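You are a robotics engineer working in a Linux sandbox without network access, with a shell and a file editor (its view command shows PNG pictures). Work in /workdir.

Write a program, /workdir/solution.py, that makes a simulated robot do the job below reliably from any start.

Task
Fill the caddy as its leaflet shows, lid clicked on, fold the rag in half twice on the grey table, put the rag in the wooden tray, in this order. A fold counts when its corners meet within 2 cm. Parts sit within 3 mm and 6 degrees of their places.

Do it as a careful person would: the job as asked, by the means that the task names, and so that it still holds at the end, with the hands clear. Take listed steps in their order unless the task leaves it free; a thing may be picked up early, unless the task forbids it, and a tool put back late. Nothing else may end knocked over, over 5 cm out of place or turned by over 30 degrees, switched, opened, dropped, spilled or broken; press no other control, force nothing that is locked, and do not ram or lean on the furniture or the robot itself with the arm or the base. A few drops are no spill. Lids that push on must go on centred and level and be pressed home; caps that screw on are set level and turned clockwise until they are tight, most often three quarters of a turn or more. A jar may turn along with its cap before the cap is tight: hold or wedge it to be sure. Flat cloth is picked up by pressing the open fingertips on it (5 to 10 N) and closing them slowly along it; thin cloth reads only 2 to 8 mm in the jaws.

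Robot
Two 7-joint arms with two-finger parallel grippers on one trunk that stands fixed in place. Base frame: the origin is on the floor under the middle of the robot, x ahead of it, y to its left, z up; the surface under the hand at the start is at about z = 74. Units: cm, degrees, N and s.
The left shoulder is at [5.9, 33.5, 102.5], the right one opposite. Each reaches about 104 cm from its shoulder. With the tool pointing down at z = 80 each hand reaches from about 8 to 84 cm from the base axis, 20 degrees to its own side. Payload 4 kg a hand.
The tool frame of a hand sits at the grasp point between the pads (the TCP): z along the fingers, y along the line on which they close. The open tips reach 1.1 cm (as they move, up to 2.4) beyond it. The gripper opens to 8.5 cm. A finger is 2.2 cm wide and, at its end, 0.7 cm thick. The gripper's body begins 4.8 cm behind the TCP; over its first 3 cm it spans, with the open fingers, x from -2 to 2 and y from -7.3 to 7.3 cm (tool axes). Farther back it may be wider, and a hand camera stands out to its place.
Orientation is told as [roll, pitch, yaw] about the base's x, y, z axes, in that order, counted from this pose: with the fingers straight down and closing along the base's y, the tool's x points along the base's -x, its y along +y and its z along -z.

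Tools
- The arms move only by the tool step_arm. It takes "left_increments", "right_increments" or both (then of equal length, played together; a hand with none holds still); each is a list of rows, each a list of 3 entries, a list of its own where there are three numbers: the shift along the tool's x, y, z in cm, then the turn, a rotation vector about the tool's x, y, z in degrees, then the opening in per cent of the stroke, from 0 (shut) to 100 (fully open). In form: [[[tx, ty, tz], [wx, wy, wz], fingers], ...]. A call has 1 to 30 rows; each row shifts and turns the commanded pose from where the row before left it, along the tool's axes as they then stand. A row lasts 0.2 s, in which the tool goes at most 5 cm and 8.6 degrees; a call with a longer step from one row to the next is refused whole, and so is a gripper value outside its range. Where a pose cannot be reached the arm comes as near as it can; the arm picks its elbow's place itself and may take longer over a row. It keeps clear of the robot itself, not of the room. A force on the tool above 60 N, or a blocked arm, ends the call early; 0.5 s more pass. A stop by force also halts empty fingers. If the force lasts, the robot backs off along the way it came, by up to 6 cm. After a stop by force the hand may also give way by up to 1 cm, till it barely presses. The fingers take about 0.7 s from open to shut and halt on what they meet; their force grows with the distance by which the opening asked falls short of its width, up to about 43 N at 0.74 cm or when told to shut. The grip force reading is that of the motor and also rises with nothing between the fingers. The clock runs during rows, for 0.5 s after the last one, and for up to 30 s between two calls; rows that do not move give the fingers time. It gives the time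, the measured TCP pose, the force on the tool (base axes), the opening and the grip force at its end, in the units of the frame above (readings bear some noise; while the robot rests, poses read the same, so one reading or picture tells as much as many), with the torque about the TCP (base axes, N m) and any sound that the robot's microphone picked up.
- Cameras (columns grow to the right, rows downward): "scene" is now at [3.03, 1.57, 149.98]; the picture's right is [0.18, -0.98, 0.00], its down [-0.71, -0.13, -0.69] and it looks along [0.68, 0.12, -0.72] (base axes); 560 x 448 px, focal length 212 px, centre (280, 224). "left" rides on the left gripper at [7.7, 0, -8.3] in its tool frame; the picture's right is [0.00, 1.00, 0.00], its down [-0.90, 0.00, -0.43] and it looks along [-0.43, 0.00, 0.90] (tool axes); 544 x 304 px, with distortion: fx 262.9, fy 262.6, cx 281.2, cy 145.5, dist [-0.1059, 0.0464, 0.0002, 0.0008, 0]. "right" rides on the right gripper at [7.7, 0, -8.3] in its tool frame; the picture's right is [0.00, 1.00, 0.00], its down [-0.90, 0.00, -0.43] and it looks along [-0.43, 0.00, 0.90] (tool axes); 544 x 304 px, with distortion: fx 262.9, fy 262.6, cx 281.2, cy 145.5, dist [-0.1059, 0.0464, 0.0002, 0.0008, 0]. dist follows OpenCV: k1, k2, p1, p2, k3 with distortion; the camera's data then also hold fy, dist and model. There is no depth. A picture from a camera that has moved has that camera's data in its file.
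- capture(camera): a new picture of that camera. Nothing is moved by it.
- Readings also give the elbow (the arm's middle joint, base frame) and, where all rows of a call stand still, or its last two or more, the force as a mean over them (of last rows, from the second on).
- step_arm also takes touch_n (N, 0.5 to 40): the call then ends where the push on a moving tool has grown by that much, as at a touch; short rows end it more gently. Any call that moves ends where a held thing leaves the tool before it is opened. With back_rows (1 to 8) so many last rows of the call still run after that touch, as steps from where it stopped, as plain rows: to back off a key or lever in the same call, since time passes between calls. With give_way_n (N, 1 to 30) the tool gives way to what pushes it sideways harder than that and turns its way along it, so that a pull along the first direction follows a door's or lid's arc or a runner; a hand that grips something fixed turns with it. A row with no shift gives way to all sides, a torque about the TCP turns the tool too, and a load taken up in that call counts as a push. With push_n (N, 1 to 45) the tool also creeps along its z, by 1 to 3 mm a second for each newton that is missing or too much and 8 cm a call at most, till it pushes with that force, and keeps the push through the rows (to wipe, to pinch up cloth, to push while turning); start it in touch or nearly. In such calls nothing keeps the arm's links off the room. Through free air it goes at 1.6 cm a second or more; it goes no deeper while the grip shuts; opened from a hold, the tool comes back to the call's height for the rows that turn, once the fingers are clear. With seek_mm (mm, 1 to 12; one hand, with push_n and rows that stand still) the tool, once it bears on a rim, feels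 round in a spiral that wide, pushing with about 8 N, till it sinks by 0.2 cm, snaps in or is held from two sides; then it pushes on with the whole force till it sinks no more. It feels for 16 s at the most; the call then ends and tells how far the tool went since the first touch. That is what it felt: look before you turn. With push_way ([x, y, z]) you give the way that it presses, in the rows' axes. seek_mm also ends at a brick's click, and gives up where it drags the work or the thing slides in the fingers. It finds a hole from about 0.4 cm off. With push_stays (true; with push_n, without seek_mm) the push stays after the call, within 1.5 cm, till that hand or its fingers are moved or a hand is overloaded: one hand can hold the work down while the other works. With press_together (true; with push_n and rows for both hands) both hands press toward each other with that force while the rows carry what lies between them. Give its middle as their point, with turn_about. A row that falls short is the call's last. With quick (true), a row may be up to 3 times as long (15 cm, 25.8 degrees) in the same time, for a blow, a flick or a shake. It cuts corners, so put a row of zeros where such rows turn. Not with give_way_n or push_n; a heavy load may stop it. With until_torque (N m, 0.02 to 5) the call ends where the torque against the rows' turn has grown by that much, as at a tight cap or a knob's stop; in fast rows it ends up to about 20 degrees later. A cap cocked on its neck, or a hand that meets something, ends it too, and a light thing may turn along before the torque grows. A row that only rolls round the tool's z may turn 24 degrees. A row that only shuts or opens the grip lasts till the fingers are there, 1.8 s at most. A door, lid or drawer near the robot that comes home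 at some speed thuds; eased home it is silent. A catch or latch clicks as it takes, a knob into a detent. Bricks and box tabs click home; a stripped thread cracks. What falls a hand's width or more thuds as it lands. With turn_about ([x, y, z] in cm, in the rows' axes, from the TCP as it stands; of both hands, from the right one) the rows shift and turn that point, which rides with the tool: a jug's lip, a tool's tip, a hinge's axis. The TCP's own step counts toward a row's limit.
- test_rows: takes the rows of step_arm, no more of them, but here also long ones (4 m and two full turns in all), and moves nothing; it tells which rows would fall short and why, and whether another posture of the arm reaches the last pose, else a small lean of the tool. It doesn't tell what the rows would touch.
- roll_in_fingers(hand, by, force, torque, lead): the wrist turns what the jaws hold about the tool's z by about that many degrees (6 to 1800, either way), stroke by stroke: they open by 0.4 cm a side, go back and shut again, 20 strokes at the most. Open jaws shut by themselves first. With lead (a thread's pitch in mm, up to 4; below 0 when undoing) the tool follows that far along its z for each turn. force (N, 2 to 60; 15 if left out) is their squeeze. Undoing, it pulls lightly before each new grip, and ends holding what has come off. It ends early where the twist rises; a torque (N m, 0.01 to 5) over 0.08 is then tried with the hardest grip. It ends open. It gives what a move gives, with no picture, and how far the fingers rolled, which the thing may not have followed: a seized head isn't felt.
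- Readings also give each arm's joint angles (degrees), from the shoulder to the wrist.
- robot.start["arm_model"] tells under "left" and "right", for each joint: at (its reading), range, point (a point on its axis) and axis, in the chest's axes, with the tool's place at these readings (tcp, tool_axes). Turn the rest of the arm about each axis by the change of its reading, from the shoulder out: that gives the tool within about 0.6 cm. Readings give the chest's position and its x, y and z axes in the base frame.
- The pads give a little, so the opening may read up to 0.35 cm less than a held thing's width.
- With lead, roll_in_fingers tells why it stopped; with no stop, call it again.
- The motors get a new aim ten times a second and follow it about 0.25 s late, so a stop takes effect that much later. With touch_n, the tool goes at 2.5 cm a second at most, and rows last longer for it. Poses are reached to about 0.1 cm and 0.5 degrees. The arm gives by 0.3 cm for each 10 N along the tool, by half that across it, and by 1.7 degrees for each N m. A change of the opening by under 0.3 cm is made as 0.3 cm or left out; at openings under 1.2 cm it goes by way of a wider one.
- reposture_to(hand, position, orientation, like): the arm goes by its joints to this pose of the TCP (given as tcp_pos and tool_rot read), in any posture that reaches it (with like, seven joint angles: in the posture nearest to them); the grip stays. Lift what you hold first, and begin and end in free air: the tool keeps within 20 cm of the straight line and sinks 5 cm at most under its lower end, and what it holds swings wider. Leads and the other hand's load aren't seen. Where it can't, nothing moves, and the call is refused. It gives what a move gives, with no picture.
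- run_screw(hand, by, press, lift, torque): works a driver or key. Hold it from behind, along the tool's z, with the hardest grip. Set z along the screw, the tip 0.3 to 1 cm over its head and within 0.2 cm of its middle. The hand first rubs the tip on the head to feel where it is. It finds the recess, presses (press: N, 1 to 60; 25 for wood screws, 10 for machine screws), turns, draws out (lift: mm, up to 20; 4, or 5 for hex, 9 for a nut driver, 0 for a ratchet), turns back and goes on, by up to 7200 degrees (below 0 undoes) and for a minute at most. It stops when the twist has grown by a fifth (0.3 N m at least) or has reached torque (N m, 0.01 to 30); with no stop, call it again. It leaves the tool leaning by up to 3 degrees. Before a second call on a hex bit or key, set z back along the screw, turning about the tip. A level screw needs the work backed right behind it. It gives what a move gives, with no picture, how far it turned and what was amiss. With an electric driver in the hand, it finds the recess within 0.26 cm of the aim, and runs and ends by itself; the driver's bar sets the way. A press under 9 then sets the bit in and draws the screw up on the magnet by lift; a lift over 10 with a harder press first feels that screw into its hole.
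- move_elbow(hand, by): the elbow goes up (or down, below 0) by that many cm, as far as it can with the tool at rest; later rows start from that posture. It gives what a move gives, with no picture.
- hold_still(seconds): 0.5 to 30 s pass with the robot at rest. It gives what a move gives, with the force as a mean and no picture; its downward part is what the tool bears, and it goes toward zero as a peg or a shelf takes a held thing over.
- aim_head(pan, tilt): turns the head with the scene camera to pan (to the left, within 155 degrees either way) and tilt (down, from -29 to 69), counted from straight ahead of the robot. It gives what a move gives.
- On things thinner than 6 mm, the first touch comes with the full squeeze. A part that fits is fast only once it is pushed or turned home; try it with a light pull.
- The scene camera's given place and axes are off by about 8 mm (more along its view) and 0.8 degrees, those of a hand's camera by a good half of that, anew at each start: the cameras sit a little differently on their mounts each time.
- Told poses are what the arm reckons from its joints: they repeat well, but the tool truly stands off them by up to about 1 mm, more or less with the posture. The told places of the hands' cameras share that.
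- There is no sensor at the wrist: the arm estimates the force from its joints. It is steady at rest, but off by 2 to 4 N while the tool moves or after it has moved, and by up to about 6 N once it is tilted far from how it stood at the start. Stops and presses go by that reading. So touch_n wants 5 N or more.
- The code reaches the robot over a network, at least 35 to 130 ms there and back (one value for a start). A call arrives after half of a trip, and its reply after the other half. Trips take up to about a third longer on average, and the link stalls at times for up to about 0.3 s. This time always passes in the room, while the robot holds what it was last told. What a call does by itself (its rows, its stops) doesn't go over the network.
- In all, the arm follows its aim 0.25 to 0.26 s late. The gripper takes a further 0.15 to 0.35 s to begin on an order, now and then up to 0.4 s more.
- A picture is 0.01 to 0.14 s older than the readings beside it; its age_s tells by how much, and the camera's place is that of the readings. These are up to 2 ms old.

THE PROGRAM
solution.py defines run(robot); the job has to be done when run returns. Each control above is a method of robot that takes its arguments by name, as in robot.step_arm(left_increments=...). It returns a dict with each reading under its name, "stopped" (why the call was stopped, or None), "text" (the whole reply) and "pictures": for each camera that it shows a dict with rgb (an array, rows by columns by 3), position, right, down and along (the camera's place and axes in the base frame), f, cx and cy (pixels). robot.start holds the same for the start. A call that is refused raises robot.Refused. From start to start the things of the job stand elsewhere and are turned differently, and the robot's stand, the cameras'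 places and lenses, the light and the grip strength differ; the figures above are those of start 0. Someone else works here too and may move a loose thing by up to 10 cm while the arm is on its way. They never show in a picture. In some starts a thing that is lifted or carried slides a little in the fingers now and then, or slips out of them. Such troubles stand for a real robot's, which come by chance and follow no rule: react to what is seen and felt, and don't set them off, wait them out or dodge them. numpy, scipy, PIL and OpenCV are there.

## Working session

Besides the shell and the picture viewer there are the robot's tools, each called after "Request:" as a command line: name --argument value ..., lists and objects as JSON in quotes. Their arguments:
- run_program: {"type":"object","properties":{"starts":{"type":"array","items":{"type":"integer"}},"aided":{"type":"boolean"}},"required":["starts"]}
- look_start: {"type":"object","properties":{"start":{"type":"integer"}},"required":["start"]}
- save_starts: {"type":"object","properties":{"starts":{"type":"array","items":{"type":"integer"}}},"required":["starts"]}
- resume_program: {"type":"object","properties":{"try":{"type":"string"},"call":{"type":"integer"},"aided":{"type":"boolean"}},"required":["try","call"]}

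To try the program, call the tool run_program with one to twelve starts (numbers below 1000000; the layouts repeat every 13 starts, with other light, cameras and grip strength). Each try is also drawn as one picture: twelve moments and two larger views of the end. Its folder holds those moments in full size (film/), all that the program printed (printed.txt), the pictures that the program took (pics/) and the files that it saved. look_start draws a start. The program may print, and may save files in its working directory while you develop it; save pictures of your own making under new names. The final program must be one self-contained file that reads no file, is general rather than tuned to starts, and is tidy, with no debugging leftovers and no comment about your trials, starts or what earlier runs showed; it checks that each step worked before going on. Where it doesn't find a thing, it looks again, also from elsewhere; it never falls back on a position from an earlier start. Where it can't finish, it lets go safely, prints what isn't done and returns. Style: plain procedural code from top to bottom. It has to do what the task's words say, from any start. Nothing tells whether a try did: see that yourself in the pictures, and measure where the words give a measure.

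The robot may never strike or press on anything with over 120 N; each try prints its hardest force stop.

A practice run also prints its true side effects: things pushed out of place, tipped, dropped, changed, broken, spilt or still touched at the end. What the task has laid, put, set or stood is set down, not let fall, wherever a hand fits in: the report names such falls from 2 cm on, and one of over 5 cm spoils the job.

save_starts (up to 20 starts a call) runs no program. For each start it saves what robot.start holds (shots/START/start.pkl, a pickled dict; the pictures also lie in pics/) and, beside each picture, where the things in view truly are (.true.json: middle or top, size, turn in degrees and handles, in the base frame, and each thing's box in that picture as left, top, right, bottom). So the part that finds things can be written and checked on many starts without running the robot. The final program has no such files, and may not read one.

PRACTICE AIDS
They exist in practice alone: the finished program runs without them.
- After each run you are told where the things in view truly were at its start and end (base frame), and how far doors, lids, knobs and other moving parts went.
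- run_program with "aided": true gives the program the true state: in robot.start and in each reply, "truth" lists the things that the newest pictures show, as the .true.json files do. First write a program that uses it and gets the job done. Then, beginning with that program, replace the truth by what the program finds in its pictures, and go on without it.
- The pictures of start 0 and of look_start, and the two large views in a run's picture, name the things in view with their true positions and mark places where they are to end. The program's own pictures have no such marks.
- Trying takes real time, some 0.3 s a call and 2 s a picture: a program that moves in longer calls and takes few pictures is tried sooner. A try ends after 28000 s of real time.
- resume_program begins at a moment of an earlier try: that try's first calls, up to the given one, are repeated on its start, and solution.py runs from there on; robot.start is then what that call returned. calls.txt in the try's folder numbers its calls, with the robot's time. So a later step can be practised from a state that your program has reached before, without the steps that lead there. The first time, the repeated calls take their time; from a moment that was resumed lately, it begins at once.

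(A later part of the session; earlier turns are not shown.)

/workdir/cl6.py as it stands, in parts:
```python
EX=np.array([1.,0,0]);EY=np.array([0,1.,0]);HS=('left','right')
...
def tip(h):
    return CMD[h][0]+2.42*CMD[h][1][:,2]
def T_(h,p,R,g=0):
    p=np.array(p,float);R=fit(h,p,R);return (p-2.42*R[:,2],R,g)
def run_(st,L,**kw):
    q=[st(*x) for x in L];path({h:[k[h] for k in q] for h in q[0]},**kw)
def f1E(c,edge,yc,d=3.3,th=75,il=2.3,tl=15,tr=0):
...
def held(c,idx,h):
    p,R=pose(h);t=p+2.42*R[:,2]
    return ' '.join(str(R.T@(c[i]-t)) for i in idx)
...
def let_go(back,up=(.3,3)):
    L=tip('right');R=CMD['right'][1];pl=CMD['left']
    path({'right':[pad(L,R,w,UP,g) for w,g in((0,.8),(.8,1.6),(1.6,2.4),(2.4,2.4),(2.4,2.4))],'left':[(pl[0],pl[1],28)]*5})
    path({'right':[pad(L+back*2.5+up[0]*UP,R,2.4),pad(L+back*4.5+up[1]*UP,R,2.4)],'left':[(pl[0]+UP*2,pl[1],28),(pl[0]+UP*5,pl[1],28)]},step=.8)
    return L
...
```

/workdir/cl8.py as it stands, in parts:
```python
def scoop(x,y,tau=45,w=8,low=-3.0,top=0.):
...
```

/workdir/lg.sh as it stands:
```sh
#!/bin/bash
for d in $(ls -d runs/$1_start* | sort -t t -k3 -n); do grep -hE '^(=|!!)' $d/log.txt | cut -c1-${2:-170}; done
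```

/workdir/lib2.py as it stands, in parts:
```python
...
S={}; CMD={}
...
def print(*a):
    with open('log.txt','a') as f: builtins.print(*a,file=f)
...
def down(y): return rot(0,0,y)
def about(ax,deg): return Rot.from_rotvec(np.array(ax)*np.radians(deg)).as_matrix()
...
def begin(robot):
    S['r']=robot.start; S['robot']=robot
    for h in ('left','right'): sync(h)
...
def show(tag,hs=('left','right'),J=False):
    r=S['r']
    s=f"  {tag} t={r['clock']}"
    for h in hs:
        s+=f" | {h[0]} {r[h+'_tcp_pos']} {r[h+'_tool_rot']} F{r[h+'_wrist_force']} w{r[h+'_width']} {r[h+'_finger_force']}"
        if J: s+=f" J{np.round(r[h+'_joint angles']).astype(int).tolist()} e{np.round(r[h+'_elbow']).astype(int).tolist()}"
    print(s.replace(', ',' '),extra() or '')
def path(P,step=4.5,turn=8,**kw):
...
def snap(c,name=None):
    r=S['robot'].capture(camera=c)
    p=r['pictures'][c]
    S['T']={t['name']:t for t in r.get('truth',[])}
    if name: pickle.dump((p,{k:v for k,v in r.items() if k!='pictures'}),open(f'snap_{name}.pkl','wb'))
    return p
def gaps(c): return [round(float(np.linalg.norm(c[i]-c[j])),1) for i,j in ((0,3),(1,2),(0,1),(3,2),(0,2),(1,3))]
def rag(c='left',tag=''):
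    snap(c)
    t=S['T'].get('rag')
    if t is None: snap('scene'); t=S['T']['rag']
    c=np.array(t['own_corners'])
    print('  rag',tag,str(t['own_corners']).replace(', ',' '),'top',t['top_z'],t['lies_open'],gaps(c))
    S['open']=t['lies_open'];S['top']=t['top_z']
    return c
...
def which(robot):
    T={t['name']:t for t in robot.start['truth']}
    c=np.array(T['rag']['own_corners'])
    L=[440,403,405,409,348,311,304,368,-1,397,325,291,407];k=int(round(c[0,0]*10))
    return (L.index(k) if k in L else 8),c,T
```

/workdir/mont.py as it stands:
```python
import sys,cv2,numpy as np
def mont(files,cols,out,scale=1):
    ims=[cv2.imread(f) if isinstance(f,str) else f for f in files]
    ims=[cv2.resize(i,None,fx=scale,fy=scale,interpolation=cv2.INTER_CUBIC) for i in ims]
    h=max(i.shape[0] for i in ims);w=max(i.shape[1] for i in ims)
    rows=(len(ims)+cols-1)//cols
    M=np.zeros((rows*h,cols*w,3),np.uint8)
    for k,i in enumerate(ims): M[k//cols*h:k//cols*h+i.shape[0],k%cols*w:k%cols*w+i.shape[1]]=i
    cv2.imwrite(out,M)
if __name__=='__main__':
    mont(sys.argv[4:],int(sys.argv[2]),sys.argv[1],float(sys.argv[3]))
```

```bash
cd /workdir && cat > cl9.py <<'E'
def f2I(c,edge,ye,b=2,xg=2.8,th=75,th2=88,hc=15,reach=22.5,off=.8,slack=.25,dz=0,bn=2.9):
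    P=(c[0]+c[3])/2;P[2]=74
    w,tau=scoop(edge-xg,P[1]+b);c=rag('right');o=f'= grip {w} {tau} {held(c,(0,3),"right")}'
    TR=tip('right');TR[2]=74;D=about(UP,th2-th)@(tip('left')-TR);D[2]=0
    Z=about(UP,th2);u=Z@-EY;nv=Z@EX;O=np.array([edge,ye,74.]);B=np.array([u,nv,UP]);du,dn,_=B@D;dn-=slack
    def st(s,z,ta,lean,dz,n=0,t=th2):
        p=O+s*u+n*nv+z*UP
        return {'right':T_('right',p,about(EX,ta)@down(180)),'left':T_('left',p+about(UP,t-th2)@(dn*nv+du*u)+dz*UP,about(UP,t)@about(EX,-lean)@about(EY,12)@down(90))}
    s0,n0,_=B@(TR-O)
    run_(st,[(s0,3,tau,0,0,n0,th),(s0+1,14,40,5,dz,n0,th),(-3,30,30,10,dz),(-6,36,30,10,dz)],step=3);show('up',J=True)
    c=rag('right');f=lambda c,i:' '.join(str(B@(c[k]-O)) for k in i);d=lambda c:B@(c[1]-c[2])
    o+=f" F{S['r']['right_wrist_force'][1]} up {d(c)}"
    run_(st,[(-6,22,30,10,dz),(0,hc+3,30,5,dz),(10,hc,30,0,dz),(reach,hc,30,0,dz)],step=2.5);show('combed',J=True)
    c=rag('right');snap('scene');E=B@((c[1]+c[2])/2-O);o+=f' combed {d(c)} E{E[:2]}'
    m=lambda c:(B@((c[1]+c[2])/2-O)-E)[:2];tp=lambda c:(B@((c[0]+c[3])/2-O)-E)[:2]
    n=E[1]+bn;t=th2-np.degrees((E[1]+bn)/34)*0
    run_(st,[(E[0]+s,z,ta,le,q,n*k) for s,z,ta,le,q,k in [(14.5,14.2,33,0,0,.2),(10,11.8,37,2,0,.5),(6,7.8,40,4,.3,.8),(3.2,3.5,tau,5,.8,1)]],step=1.5)
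    c=rag('right');o+=f'\n=    tail moved {m(c)}'
    run_(st,[(E[0]+off+.9,1.9,tau,5,1.2,n),(E[0]+off,1.6,tau,5,1.2,n),(E[0]+off,1.2,tau,5,.8,n)],step=.7);show('laid',J=True)
    c=rag('right');o+=f' {m(c)} top {tp(c)}'
    L=let_go(-EY)
    path({'right':[T_('right',L-EY*12+16*UP+8*EX,down(180),28)],'left':[(CMD['left'][0]+UP*14+8*EX,down(90+th2),28)]})
    c=rag('right');snap('left');print(o,'free',m(c),tp(c),'ERR',tp(c)-m(c),'03',(B@(c[0]-c[3]))[:2],'12',d(c)[:2],'MAX',max(gaps(c)))
    return c
E
cat > main.py <<'E'
def run(robot):
    import os
    begin(robot);k=int(os.getcwd().split('start')[-1])
    s,c,T=which(robot)
    edge=T['grey table']['top'][0]-29;ty=T['grey table']['top'][1]
    kw=[dict(),dict(slack=.9),dict(dz=1.3)][k//13]
    print('== start',k,kw)
    try:
        yc=min(5,ty+8)
        c=f1E(c,edge,yc,d=3.9);c=f2I(c,edge,yc-1,**kw)
    except Abort: snap('right');snap('scene')
E
cat lib2.py cloth.py cl2.py cl6.py cl8.py cl9.py main.py > solution.py && python3 mock.py 1 17 26
```

```text
mock ok 1 54.0
mock ok 17 54.0
mock ok 26 53.8
```

Request:
run_program --starts '[6,1,10,19,14,23,32,27,36]' --aided true

```text
start 6: the program ran to its end; ended at 79 s after 32 calls; force stops 0; side effects: none; picture: runs/028_start6/film.png
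truly, at the start (base frame, cm): paste caddy middle [34.9, -36.4, 75.4], turned -76.0 degrees; paste jar middle [56.5, -43.9, 77.0], turned 159.0 degrees; sponge damper middle [48.9, -49.3, 75.7], turned 84.0 degrees; round brush middle [51.8, -30.7, 75.9], turned -109.0 degrees; jar lid middle [70.3, -31.9, 74.7], turned -17.0 degrees; rag middle [46.5, -6.0, 74.1], its own corners [[30.4, 12.3, 74.1], [31.6, -23.9, 74.1], [61.6, -23.8, 74.1], [60.4, 12.5, 74.3]], 100% lying open; grey table top [55.3, -4.0, 74.0], turned -90.0 degrees; wooden tray top [44.3, 31.5, 74.5], turned -90.0 degrees; brush rest middle [52.1, -29.2, 74.9], turned -109.0 degrees; leaflet middle [72.6, 1.4, 87.3], turned -87.0 degrees
truly, at the end (base frame, cm): paste caddy middle [34.9, -36.4, 75.4], turned -76.0 degrees; paste jar middle [56.5, -43.9, 77.0], turned 159.0 degrees; sponge damper middle [48.9, -49.3, 75.7], turned 84.0 degrees; round brush middle [51.8, -30.7, 75.9], turned -109.0 degrees; jar lid middle [70.3, -31.9, 74.7], turned -17.0 degrees; rag middle [39.3, 8.4, 74.6], its own corners [[29.6, 2.2, 74.9], [30.5, 1.8, 74.1], [29.6, 2.5, 74.3], [30.7, 2.3, 74.8]], 27% lying open; wooden tray top [44.3, 31.5, 74.5], turned -90.0 degrees; wooden tray middle [44.3, 31.5, 75.5], turned -90.0 degrees; brush rest middle [52.1, -29.2, 74.9], turned -109.0 degrees; leaflet middle [72.6, 1.4, 87.3], turned -87.0 degrees

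start 1: the program ran to its end; ended at 79 s after 32 calls; force stops 0; side effects: none; picture: runs/028_start1/film.png
truly, at the start (base frame, cm): paste caddy middle [46.6, -33.9, 75.4], turned 108.0 degrees; paste jar middle [66.6, -29.0, 77.0], turned 3.0 degrees; sponge damper middle [69.1, -39.9, 75.7], turned -18.0 degrees; round brush middle [59.5, -38.5, 75.9], turned -86.0 degrees; jar lid middle [70.6, -48.4, 74.7], turned 173.0 degrees; rag middle [56.9, -2.7, 74.1], its own corners [[40.3, 15.1, 74.1], [42.6, -21.0, 74.1], [72.6, -19.9, 74.1], [70.3, 16.2, 74.3]], 100% lying open; grey table top [65.3, -4.0, 74.0], turned -90.0 degrees; wooden tray top [54.3, 31.5, 74.5], turned -90.0 degrees; brush rest middle [59.2, -37.1, 74.9], turned -86.0 degrees; wooden tray middle [54.3, 31.5, 75.5], turned -90.0 degrees; leaflet middle [83.3, -3.4, 87.3], turned -89.0 degrees
truly, at the end (base frame, cm): paste caddy middle [46.6, -33.9, 75.4], turned 108.0 degrees; paste jar middle [66.6, -29.0, 77.0], turned 3.0 degrees; sponge damper middle [69.1, -39.9, 75.7], turned -18.0 degrees; round brush middle [59.5, -38.5, 75.9], turned -86.0 degrees; jar lid middle [70.6, -48.4, 74.7], turned 173.0 degrees; rag middle [49.2, 8.6, 74.6], its own corners [[39.7, 2.3, 74.5], [40.8, 1.5, 74.1], [39.8, 2.1, 74.2], [40.5, 2.5, 74.4]], 26% lying open; grey table top [65.3, -4.0, 74.0], turned -90.0 degrees; wooden tray top [54.3, 31.5, 74.5], turned -90.0 degrees; wooden tray middle [54.3, 31.5, 75.5], turned -90.0 degrees; leaflet middle [83.3, -3.4, 87.3], turned -89.0 degrees; brush rest middle [59.2, -37.1, 74.9], turned -86.0 degrees

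start 10: the program ran to its end; ended at 70 s after 32 calls; force stops 0; side effects: none; picture: runs/028_start10/film.png
truly, at the start (base frame, cm): paste caddy middle [40.3, -34.6, 75.4], turned -56.0 degrees; paste jar middle [64.2, -27.8, 77.0], turned -100.0 degrees; sponge damper middle [69.5, -37.4, 75.7], turned -107.0 degrees; round brush middle [54.0, -28.5, 75.9], turned -90.0 degrees; jar lid middle [59.9, -37.3, 74.7], turned -167.0 degrees; rag middle [48.5, 6.7, 74.1], its own corners [[32.5, 25.1, 74.1], [33.6, -11.1, 74.1], [63.6, -11.1, 74.1], [62.5, 25.1, 74.3]], 100% lying open; grey table top [60.3, 6.0, 74.0], turned -90.0 degrees; wooden tray top [49.3, 41.5, 74.5], turned -90.0 degrees; leaflet middle [77.8, 0.9, 87.3], turned -91.0 degrees; brush rest middle [53.8, -27.0, 74.9], turned -90.0 degrees
truly, at the end (base frame, cm): paste caddy middle [40.3, -34.6, 75.4], turned -56.0 degrees; paste jar middle [64.2, -27.8, 77.0], turned -100.0 degrees; sponge damper middle [69.5, -37.4, 75.7], turned -107.0 degrees; round brush middle [54.0, -28.5, 75.9], turned -90.0 degrees; jar lid middle [59.9, -37.3, 74.7], turned -167.0 degrees; rag middle [43.1, 10.3, 74.6], its own corners [[33.3, 4.7, 74.7], [34.5, 3.2, 74.1], [33.5, 4.3, 74.2], [34.3, 4.6, 74.4]], 27% lying open; grey table top [60.3, 6.0, 74.0], turned -90.0 degrees; wooden tray top [49.3, 41.5, 74.5], turned -90.0 degrees; brush rest middle [53.8, -27.0, 74.9], turned -90.0 degrees; wooden tray middle [49.3, 41.5, 75.5], turned -90.0 degrees; leaflet middle [77.8, 0.9, 87.3], turned -91.0 degrees

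start 19: the program ran to its end; ended at 76 s after 32 calls; force stops 0; side effects: none; picture: runs/028_start19/film.png
truly, at the start (base frame, cm): paste caddy middle [34.9, -36.4, 75.4], turned -76.0 degrees; paste jar middle [56.5, -43.9, 77.0], turned 159.0 degrees; sponge damper middle [48.9, -49.3, 75.7], turned 84.0 degrees; round brush middle [51.8, -30.7, 75.9], turned -109.0 degrees; jar lid middle [70.3, -31.9, 74.7], turned -17.0 degrees; rag middle [46.5, -6.0, 74.1], its own corners [[30.4, 12.3, 74.1], [31.6, -23.9, 74.1], [61.6, -23.8, 74.1], [60.4, 12.5, 74.3]], 100% lying open; grey table top [55.3, -4.0, 74.0], turned -90.0 degrees; wooden tray top [44.3, 31.5, 74.5], turned -90.0 degrees; leaflet middle [72.6, 1.4, 87.3], turned -87.0 degrees; brush rest middle [52.1, -29.2, 74.9], turned -109.0 degrees; wooden tray middle [44.3, 31.5, 75.5], turned -90.0 degrees
truly, at the end (base frame, cm): paste caddy middle [34.9, -36.4, 75.4], turned -76.0 degrees; paste jar middle [56.5, -43.9, 77.0], turned 159.0 degrees; sponge damper middle [48.9, -49.3, 75.7], turned 84.0 degrees; jar lid middle [70.3, -31.9, 74.7], turned -17.0 degrees; rag middle [38.3, 8.2, 74.5], its own corners [[28.8, 1.6, 74.4], [29.6, 1.6, 74.1], [28.6, 2.4, 74.2], [29.6, 2.1, 74.3]], 27% lying open; wooden tray top [44.3, 31.5, 74.5], turned -90.0 degrees; wooden tray middle [44.3, 31.5, 75.5], turned -90.0 degrees; brush rest middle [52.1, -29.2, 74.9], turned -109.0 degrees; leaflet middle [72.6, 1.4, 87.3], turned -87.0 degrees

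start 14: the program ran to its end; ended at 76 s after 32 calls; force stops 0; side effects: none; picture: runs/028_start14/film.png
truly, at the start (base frame, cm): paste caddy middle [46.6, -33.9, 75.4], turned 108.0 degrees; paste jar middle [66.6, -29.0, 77.0], turned 3.0 degrees; sponge damper middle [69.1, -40.0, 75.7], turned -18.0 degrees; round brush middle [59.5, -38.6, 75.9], turned -86.0 degrees; jar lid middle [70.6, -48.4, 74.7], turned 173.0 degrees; rag middle [56.9, -2.7, 74.1], its own corners [[40.3, 15.1, 74.1], [42.6, -21.0, 74.1], [72.6, -20.0, 74.1], [70.3, 16.2, 74.3]], 100% lying open; grey table top [65.3, -4.0, 74.0], turned -90.0 degrees; wooden tray top [54.3, 31.5, 74.5], turned -90.0 degrees; brush rest middle [59.2, -37.1, 74.9], turned -86.0 degrees; leaflet middle [83.3, -3.4, 87.3], turned -89.0 degrees; wooden tray middle [54.3, 31.5, 75.5], turned -90.0 degrees
truly, at the end (base frame, cm): paste caddy middle [46.6, -33.9, 75.4], turned 108.0 degrees; paste jar middle [66.6, -29.0, 77.0], turned 3.0 degrees; sponge damper middle [69.1, -40.0, 75.7], turned -18.0 degrees; round brush middle [59.5, -38.6, 75.9], turned -86.0 degrees; jar lid middle [70.6, -48.4, 74.7], turned 173.0 degrees; rag middle [49.1, 8.4, 74.5], its own corners [[39.8, 1.8, 74.5], [40.5, 1.3, 74.1], [39.4, 2.0, 74.2], [40.6, 2.2, 74.4]], 28% lying open; grey table top [65.3, -4.0, 74.0], turned -90.0 degrees; wooden tray top [54.3, 31.5, 74.5], turned -90.0 degrees; wooden tray middle [54.3, 31.5, 75.5], turned -90.0 degrees; leaflet middle [83.3, -3.4, 87.3], turned -89.0 degrees; brush rest middle [59.2, -37.1, 74.9], turned -86.0 degrees

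start 23: the program ran to its end; ended at 80 s after 32 calls; force stops 0; side effects: none; picture: runs/028_start23/film.png
truly, at the start (base frame, cm): paste caddy middle [40.3, -34.6, 75.4], turned -56.0 degrees; paste jar middle [64.2, -27.8, 77.0], turned -100.0 degrees; sponge damper middle [69.5, -37.4, 75.7], turned -107.0 degrees; round brush middle [54.0, -28.5, 75.9], turned -90.0 degrees; jar lid middle [59.9, -37.3, 74.7], turned -167.0 degrees; rag middle [48.5, 6.7, 74.1], its own corners [[32.5, 25.1, 74.1], [33.6, -11.1, 74.1], [63.6, -11.1, 74.1], [62.5, 25.1, 74.3]], 100% lying open; grey table top [60.3, 6.0, 74.0], turned -90.0 degrees; wooden tray top [49.3, 41.5, 74.5], turned -90.0 degrees; brush rest middle [53.8, -27.0, 74.9], turned -90.0 degrees; leaflet middle [77.8, 0.9, 87.3], turned -91.0 degrees
truly, at the end (base frame, cm): paste caddy middle [40.3, -34.6, 75.4], turned -56.0 degrees; paste jar middle [64.2, -27.8, 77.0], turned -100.0 degrees; sponge damper middle [69.5, -37.4, 75.7], turned -107.0 degrees; round brush middle [54.0, -28.5, 75.9], turned -90.0 degrees; jar lid middle [59.9, -37.3, 74.7], turned -167.0 degrees; rag middle [43.9, 9.3, 74.5], its own corners [[34.1, 3.4, 74.4], [35.2, 2.4, 74.1], [34.2, 3.2, 74.2], [35.2, 3.2, 74.4]], 27% lying open; grey table top [60.3, 6.0, 74.0], turned -90.0 degrees; wooden tray top [49.3, 41.5, 74.5], turned -90.0 degrees; brush rest middle [53.8, -27.0, 74.9], turned -90.0 degrees; wooden tray middle [49.3, 41.5, 75.5], turned -90.0 degrees; leaflet middle [77.8, 0.9, 87.3], turned -91.0 degrees

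start 32: the program ran to its end; ended at 89 s after 32 calls; force stops 0; side effects: none; picture: runs/028_start32/film.png
truly, at the start (base frame, cm): paste caddy middle [34.9, -36.4, 75.4], turned -76.0 degrees; paste jar middle [56.5, -43.9, 77.0], turned 159.0 degrees; sponge damper middle [48.9, -49.3, 75.7], turned 84.0 degrees; round brush middle [51.8, -30.7, 75.9], turned -109.0 degrees; jar lid middle [70.3, -31.9, 74.7], turned -17.0 degrees; rag middle [46.5, -6.0, 74.1], its own corners [[30.4, 12.3, 74.1], [31.6, -23.9, 74.1], [61.6, -23.8, 74.1], [60.4, 12.5, 74.3]], 100% lying open; grey table top [55.3, -4.0, 74.0], turned -90.0 degrees; wooden tray top [44.3, 31.5, 74.5], turned -90.0 degrees; leaflet middle [72.6, 1.4, 87.3], turned -87.0 degrees; wooden tray middle [44.3, 31.5, 75.5], turned -90.0 degrees; brush rest middle [52.1, -29.2, 74.9], turned -109.0 degrees
truly, at the end (base frame, cm): paste caddy middle [34.9, -36.4, 75.4], turned -76.0 degrees; paste jar middle [56.5, -43.9, 77.0], turned 159.0 degrees; sponge damper middle [48.9, -49.3, 75.7], turned 84.0 degrees; round brush middle [51.8, -30.7, 75.9], turned -109.0 degrees; jar lid middle [70.3, -31.9, 74.7], turned -17.0 degrees; rag middle [39.5, 9.0, 74.6], its own corners [[30.1, 2.7, 74.9], [30.8, 2.2, 74.1], [29.8, 2.8, 74.3], [31.0, 2.9, 74.5]], 27% lying open; wooden tray top [44.3, 31.5, 74.5], turned -90.0 degrees; wooden tray middle [44.3, 31.5, 75.5], turned -90.0 degrees; brush rest middle [52.1, -29.2, 74.9], turned -109.0 degrees; leaflet middle [72.6, 1.4, 87.3], turned -87.0 degrees

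start 27: the program ran to its end; ended at 83 s after 32 calls; force stops 0; side effects: none; picture: runs/028_start27/film.png
truly, at the start (base frame, cm): paste caddy middle [46.6, -33.9, 75.4], turned 108.0 degrees; paste jar middle [66.6, -29.0, 77.0], turned 3.0 degrees; sponge damper middle [69.1, -39.9, 75.7], turned -18.0 degrees; round brush middle [59.5, -38.5, 75.9], turned -86.0 degrees; jar lid middle [70.6, -48.4, 74.7], turned 173.0 degrees; rag middle [56.9, -2.7, 74.1], its own corners [[40.3, 15.1, 74.1], [42.6, -21.0, 74.1], [72.6, -19.9, 74.1], [70.3, 16.2, 74.3]], 100% lying open; grey table top [65.3, -4.0, 74.0], turned -90.0 degrees; wooden tray top [54.3, 31.5, 74.5], turned -90.0 degrees; brush rest middle [59.2, -37.1, 74.9], turned -86.0 degrees; wooden tray middle [54.3, 31.5, 75.5], turned -90.0 degrees
truly, at the end (base frame, cm): paste caddy middle [46.6, -33.9, 75.4], turned 108.0 degrees; paste jar middle [66.6, -29.0, 77.0], turned 3.0 degrees; sponge damper middle [69.1, -39.9, 75.7], turned -18.0 degrees; round brush middle [59.5, -38.5, 75.9], turned -86.0 degrees; jar lid middle [70.6, -48.4, 74.7], turned 173.0 degrees; rag middle [49.4, 10.8, 74.5], its own corners [[40.0, 4.6, 74.5], [40.8, 3.6, 74.1], [40.0, 3.9, 74.2], [40.9, 4.9, 74.4]], 27% lying open; wooden tray top [54.4, 31.8, 74.5], turned -91.0 degrees; wooden tray middle [54.4, 31.8, 75.5], turned -91.0 degrees; leaflet middle [83.3, -3.4, 87.3], turned -89.0 degrees; brush rest middle [59.2, -37.1, 74.9], turned -86.0 degrees

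start 36: the program ran to its end; ended at 81 s after 32 calls; force stops 0; side effects: none; picture: runs/028_start36/film.png
truly, at the start (base frame, cm): paste caddy middle [40.3, -34.6, 75.4], turned -56.0 degrees; paste jar middle [64.2, -27.8, 77.0], turned -100.0 degrees; sponge damper middle [69.5, -37.4, 75.7], turned -107.0 degrees; round brush middle [54.0, -28.5, 75.9], turned -90.0 degrees; jar lid middle [59.9, -37.3, 74.7], turned -167.0 degrees; rag middle [48.5, 6.7, 74.1], its own corners [[32.5, 25.1, 74.1], [33.6, -11.1, 74.1], [63.6, -11.1, 74.1], [62.5, 25.1, 74.3]], 100% lying open; grey table top [60.3, 6.0, 74.0], turned -90.0 degrees; wooden tray top [49.3, 41.5, 74.5], turned -90.0 degrees; brush rest middle [53.8, -27.0, 74.9], turned -90.0 degrees; leaflet middle [77.8, 0.9, 87.3], turned -91.0 degrees; wooden tray middle [49.3, 41.5, 75.5], turned -90.0 degrees
truly, at the end (base frame, cm): paste caddy middle [40.3, -34.6, 75.4], turned -56.0 degrees; paste jar middle [64.2, -27.8, 77.0], turned -100.0 degrees; sponge damper middle [69.5, -37.4, 75.7], turned -107.0 degrees; round brush middle [54.0, -28.5, 75.9], turned -90.0 degrees; jar lid middle [59.9, -37.3, 74.7], turned -167.0 degrees; rag middle [44.7, 11.2, 74.5], its own corners [[35.2, 5.4, 74.5], [36.2, 4.0, 74.1], [35.4, 4.3, 74.2], [36.0, 5.4, 74.4]], 27% lying open; grey table top [60.3, 6.0, 74.0], turned -90.0 degrees; wooden tray top [49.3, 41.5, 74.5], turned -90.0 degrees; brush rest middle [53.8, -27.0, 74.9], turned -90.0 degrees; wooden tray middle [49.3, 41.5, 75.5], turned -90.0 degrees; leaflet middle [77.8, 0.9, 87.3], turned -91.0 degrees
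```

```bash
cd /workdir && ./lg.sh 028 260 | grep -v fold1E
```

```text
== start 1 {}
= grip 0.29 45 [-0.5 -0.  -3.1] [ 0.2  0.  -2.6] F6.6 up [ 0.2 -0.2  0.6] combed [ 0.9 -0.6 -0.2] E[ 4.  -0.7]
=    tail moved [0. 0.] [-0.  -0.1] top [0.6 0.9] free [ 0.1 -0.4] [-0.2  0.2] ERR [-0.2  0.6] 03 [-0.8 -0.2] 12 [ 1.  -0.6] MAX 1.4
== start 6 {}
= grip 0.26 42 [-0.3 -0.  -3.6] [ 0.4  0.1 -3. ] F4.1 up [ 1.5 -0.3  0.7] combed [ 0.9 -0.6 -0.2] E[ 3.8 -0.7]
=    tail moved [ 0. -0.] [ 0.1 -0. ] top [1.1 0.7] free [ 0. -0.] [0.1 0.1] ERR [0.1 0.1] 03 [-1.1 -0.1] 12 [ 0.9 -0.7] MAX 1.3
== start 10 {}
= grip 0.41 45 [-0.6 -0.1 -2.9] [ 0.1  0.2 -2.7] F4.2 up [ 0.  -1.   0.9] combed [ 1.  -1.  -0.2] E[ 2.7 -0.1]
=    tail moved [0. 0.] [ 0.  -0.1] top [0.8 0.9] free [ 0. -0.] [-0.2  0.8] ERR [-0.2  0.9] 03 [-1.   0.1] 12 [ 1.  -1.1] MAX 2.0
== start 14 {'slack': 0.9}
= grip 0.29 45 [-0.3  0.  -3.2] [ 0.5  0.1 -2.7] F-1.2 up [ 2.1 -0.7  0.9] combed [ 1.  -0.8 -0.2] E[ 3.7 -1. ]
=    tail moved [0. 0.] [-0.  -0.2] top [1.1 0.9] free [-0.  -0.3] [0.2 0.1] ERR [0.2 0.4] 03 [-0.8 -0.4] 12 [ 1.1 -0.7] MAX 1.3
== start 19 {'slack': 0.9}
= grip 0.41 44 [-0.5 -0.1 -3.2] [ 0.3  0.1 -2.7] F1.4 up [ 1.4 -0.6  0.8] combed [ 0.9 -0.8 -0.2] E[ 2.8 -0.6]
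=    tail moved [0. 0.] [0. 0.] top [0.7 0.7] free [ 0.1 -0.3] [ 0.2 -0.4] ERR [ 0.1 -0.1] 03 [-0.8 -0.5] 12 [ 1.  -0.8] MAX 1.3
== start 23 {'slack': 0.9}
= grip 0.28 45 [-0.4 -0.  -3.1] [ 0.4  0.1 -2.9] F3.5 up [ 1.2 -0.9  1. ] combed [ 0.9 -0.8 -0.2] E[ 3.5 -1. ]
=    tail moved [0. 0.] [ 0.  -0.1] top [1.  0.8] free [-0.  -0.1] [-0.1  0.4] ERR [-0.1  0.5] 03 [-1.1  0.2] 12 [ 1.  -0.8] MAX 1.5
== start 27 {'dz': 1.3}
= grip 0.36 45 [-0.2 -0.1 -3.2] [ 0.6  0.1 -2.7] F5.1 up [ 1.5 -0.6  0.7] combed [ 0.8 -0.4 -0.1] E[3.9 1.5]
=    tail moved [0. 0.] [ 0.1 -0.4] top [1.1 0.8] free [ 0.1 -0.6] [0.1 0.4] ERR [0. 1.] 03 [-0.9 -0.3] 12 [ 0.8 -0.3] MAX 1.4
== start 32 {'dz': 1.3}
= grip 0.24 41 [-0.1 -0.  -3.5] [ 0.7  0.  -3. ] F3.2 up [ 0.2 -0.7  0.6] combed [ 1.  -0.7 -0.2] E[ 4.  -0.1]
=    tail moved [0. 0.] [ 0.  -0.1] top [1.3 0.8] free [ 0.  -0.2] [0.2 0.1] ERR [0.2 0.3] 03 [-0.9 -0.2] 12 [ 1.  -0.6] MAX 1.2
== start 36 {'dz': 1.3}
= grip 0.24 45 [-0.2 -0.1 -3.2] [ 0.4  0.  -2.7] F6.9 up [ 0.9 -0.3  0.6] combed [ 0.8 -0.3 -0.1] E[4.4 0.8]
=    tail moved [0. 0.] [ 0.  -0.3] top [0.9 1. ] free [ 0.1 -0.5] [-0.1  0.7] ERR [-0.2  1.2] 03 [-0.8 -0. ] 12 [ 0.8 -0.3] MAX 1.8
```

```bash
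cd /workdir && ls runs | tail -3 && ls runs/002_start1/*.pkl && python3 - <<'E'
import pickle,glob,cv2
from mont import mont
fs=sorted(glob.glob('runs/002_start1/snap_*.pkl'));ims=[]
for f in fs:
    p,r=pickle.load(open(f,'rb'));im=p['rgb'][...,::-1].copy();cv2.putText(im,f.split('snap_')[1][:-4],(5,20),0,.6,(0,0,255),2);ims.append(im[:304,:544])
mont(ims,3,'v/a.png',.9)
import json
for t in json.load(open('shots/1/pics/000_scene.true.json'))['things']: print(t)
E
```

```text
028_start32
028_start36
028_start6
runs/002_start1/snap_brush2.pkl
runs/002_start1/snap_brush3.pkl
runs/002_start1/snap_cad.pkl
runs/002_start1/snap_cad2.pkl
runs/002_start1/snap_cad3.pkl
runs/002_start1/snap_jar.pkl
runs/002_start1/snap_leaf.pkl
runs/002_start1/snap_leaf0.pkl
runs/002_start1/snap_leaf1.pkl
runs/002_start1/snap_leaf2.pkl
runs/002_start1/snap_leaf3.pkl
runs/002_start1/snap_lid.pkl
runs/002_start1/snap_per.pkl
runs/002_start1/snap_ush.pklTraceback (most recent call last):
  File "<stdin>", line 5, in <module>
ValueError: too many values to unpack (expected 2)
```

View /workdir/v/a.png

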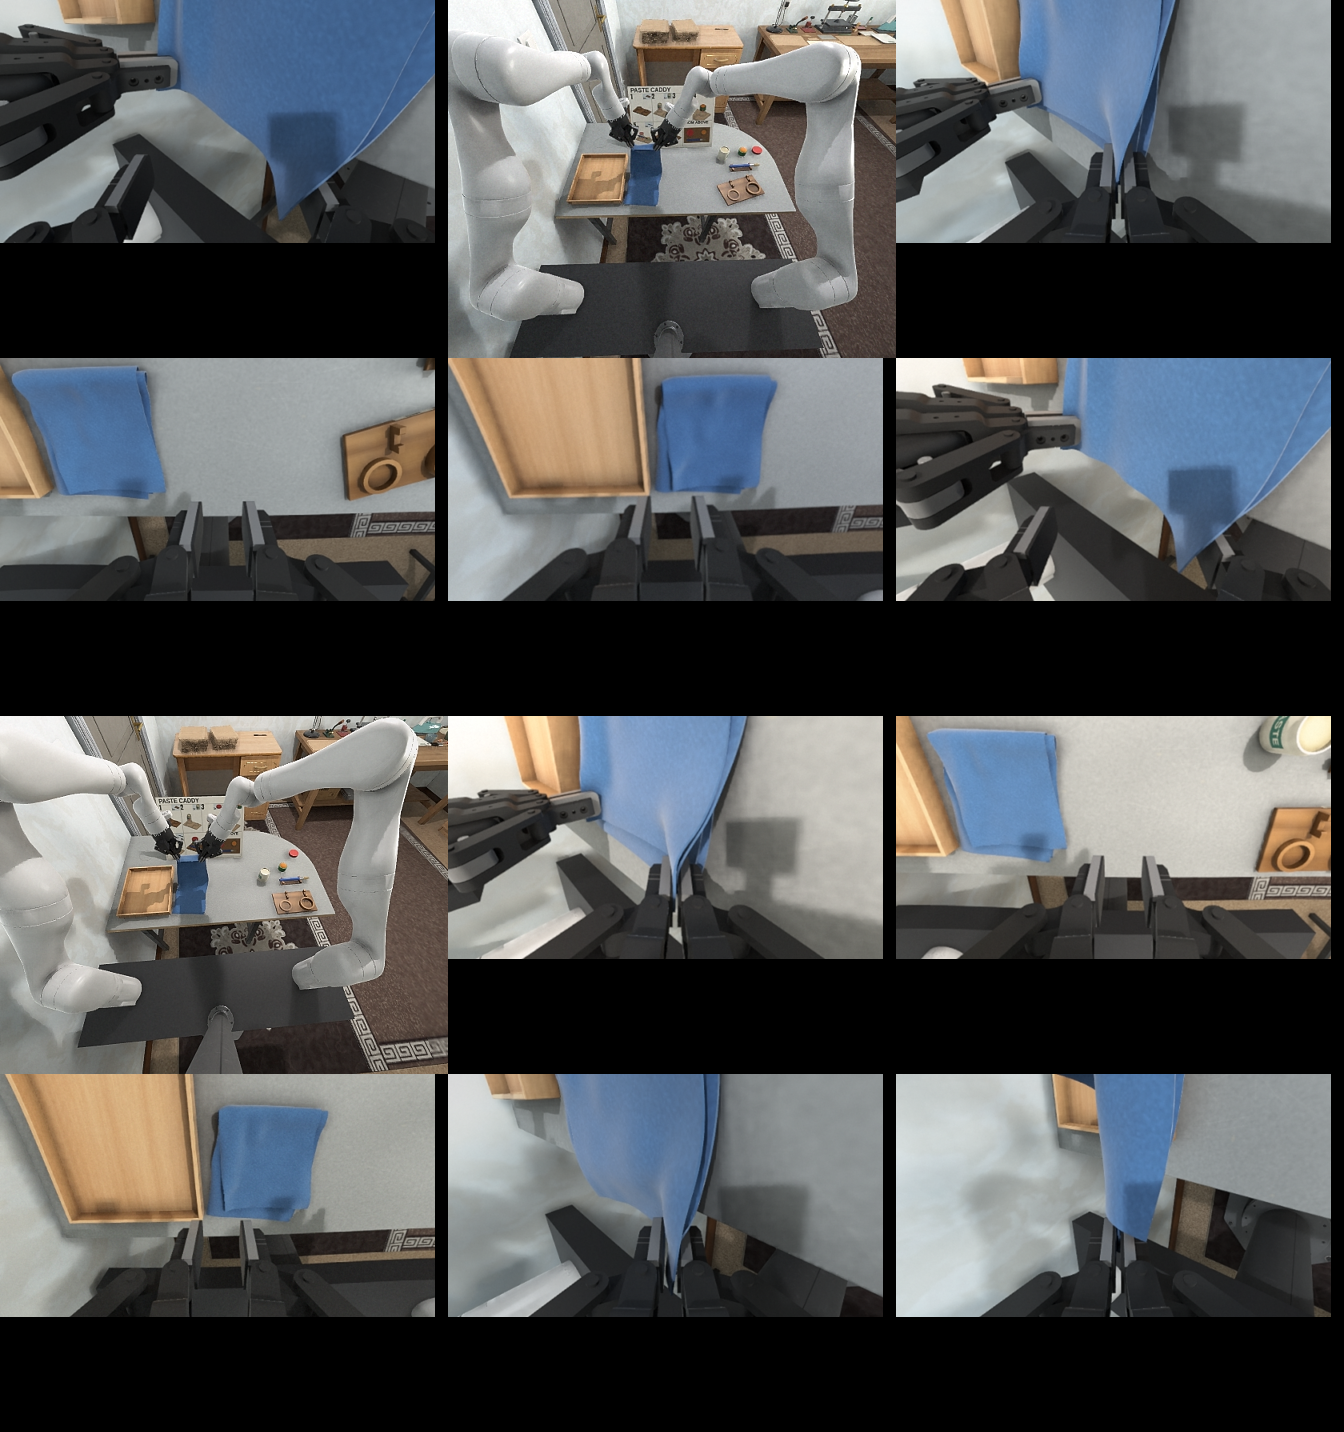

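```bash
cd /workdir && rm -f v/a.png && python3 - <<'E'
import pickle,glob,cv2
from mont import mont
ims=[]
for n in ['cad','cad2','cad3','jar','lid','per','brush2','brush3','leaf']:
    p=pickle.load(open(f'runs/002_start1/snap_{n}.pkl','rb'))
    if 'rgb' not in p: print(p.keys())
    im=p['rgb'][...,::-1].copy();cv2.putText(im,n,(5,20),0,.6,(0,0,255),2);ims.append(im[:304,:544])
mont(ims,3,'v/a.png',.9)
import json
for t in json.load(open('shots/1/pics/000_scene.true.json'))['things']: print(str(t)[:260])
E
```

```text
Traceback (most recent call last):
  File "<stdin>", line 6, in <module>
AttributeError: 'tuple' object has no attribute 'keys'
```

View /workdir/v/a.png

```text
The path /workdir/v/a.png does not exist. Please provide a valid path.
```

```bash
cd /workdir && python3 - <<'E'
import pickle,glob,cv2
from mont import mont
ims=[]
for n in ['cad','cad2','cad3','jar','lid','per','brush2','brush3','leaf']:
    p=pickle.load(open(f'runs/002_start1/snap_{n}.pkl','rb'))[0]
    im=p['rgb'][...,::-1].copy();cv2.putText(im,n,(5,20),0,.6,(0,0,255),2);ims.append(im[:304,:544])
mont(ims,3,'v/a.png',.9)
import json
for t in json.load(open('shots/1/pics/000_scene.true.json'))['things']: print(str(t)[:260])
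E
```

```text
{'name': 'paste caddy', 'centre': [46.6, -33.9, 75.4], 'size': [19.0, 11.0, 2.8], 'yaw': 108.0, 'tilt': 0, 'foot_top_z': [74.0, 76.8], 'box': [336, 218, 396, 257]}
{'name': 'paste jar', 'centre': [66.6, -29.0, 77.0], 'size': [5.0, 5.0, 6.0], 'yaw': 3.0, 'tilt': 0, 'foot_top_z': [74.0, 80.0], 'box': [337, 183, 352, 201]}
{'name': 'sponge damper', 'centre': [69.1, -39.9, 75.7], 'size': [4.2, 4.2, 3.4], 'yaw': -18.0, 'tilt': 0, 'foot_top_z': [74.0, 77.4], 'box': [362, 184, 374, 196]}
{'name': 'round brush', 'centre': [59.5, -38.5, 75.9], 'size': [15.0, 1.4, 1.4], 'yaw': -86.0, 'tilt': 15, 'foot_top_z': [75.0, 76.7], 'box': [352, 204, 390, 210]}
{'name': 'jar lid', 'centre': [70.6, -48.4, 74.7], 'size': [5.2, 5.2, 1.4], 'yaw': 173.0, 'tilt': 0, 'foot_top_z': [74.0, 75.4], 'box': [379, 183, 393, 194]}
{'name': 'rag', 'centre': [56.9, -2.7, 74.1], 'corners': [[72.6, -19.9, 74.1], [70.3, 16.2, 74.3], [40.3, 15.1, 74.1], [42.6, -21.0, 74.1]], 'top_z': 74.3, 'own_corners': [[40.3, 15.1, 74.1], [42.6, -21.0, 74.1], [72.6, -19.9, 74.1], [70.3, 16.2, 74.3]], 'lies
{'name': 'grey table', 'top': [65.3, -4.0, 74.0], 'size': [102.0, 58.0], 'yaw': -90.0}
{'name': 'wooden tray', 'top': [54.3, 31.5, 74.5], 'size': [21.6, 25.6], 'yaw': -90.0}
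{'name': 'brush rest', 'centre': [59.2, -37.1, 74.9], 'size': [11.0, 3.6, 1.9], 'yaw': -86.0, 'tilt': 0, 'foot_top_z': [74.0, 75.9], 'box': [351, 203, 381, 215]}
{'name': 'wooden tray', 'centre': [54.3, 31.5, 75.5], 'size': [23.0, 27.0, 3.0], 'yaw': -90.0, 'tilt': 0, 'foot_top_z': [74.0, 77.0], 'box': [148, 192, 225, 256]}
{'name': 'leaflet', 'centre': [83.3, -3.4, 87.3], 'size': [42.0, 19.3, 26.5], 'yaw': -89.0, 'tilt': 0, 'foot_top_z': [74.0, 100.5], 'box': [224, 106, 335, 187]}
```

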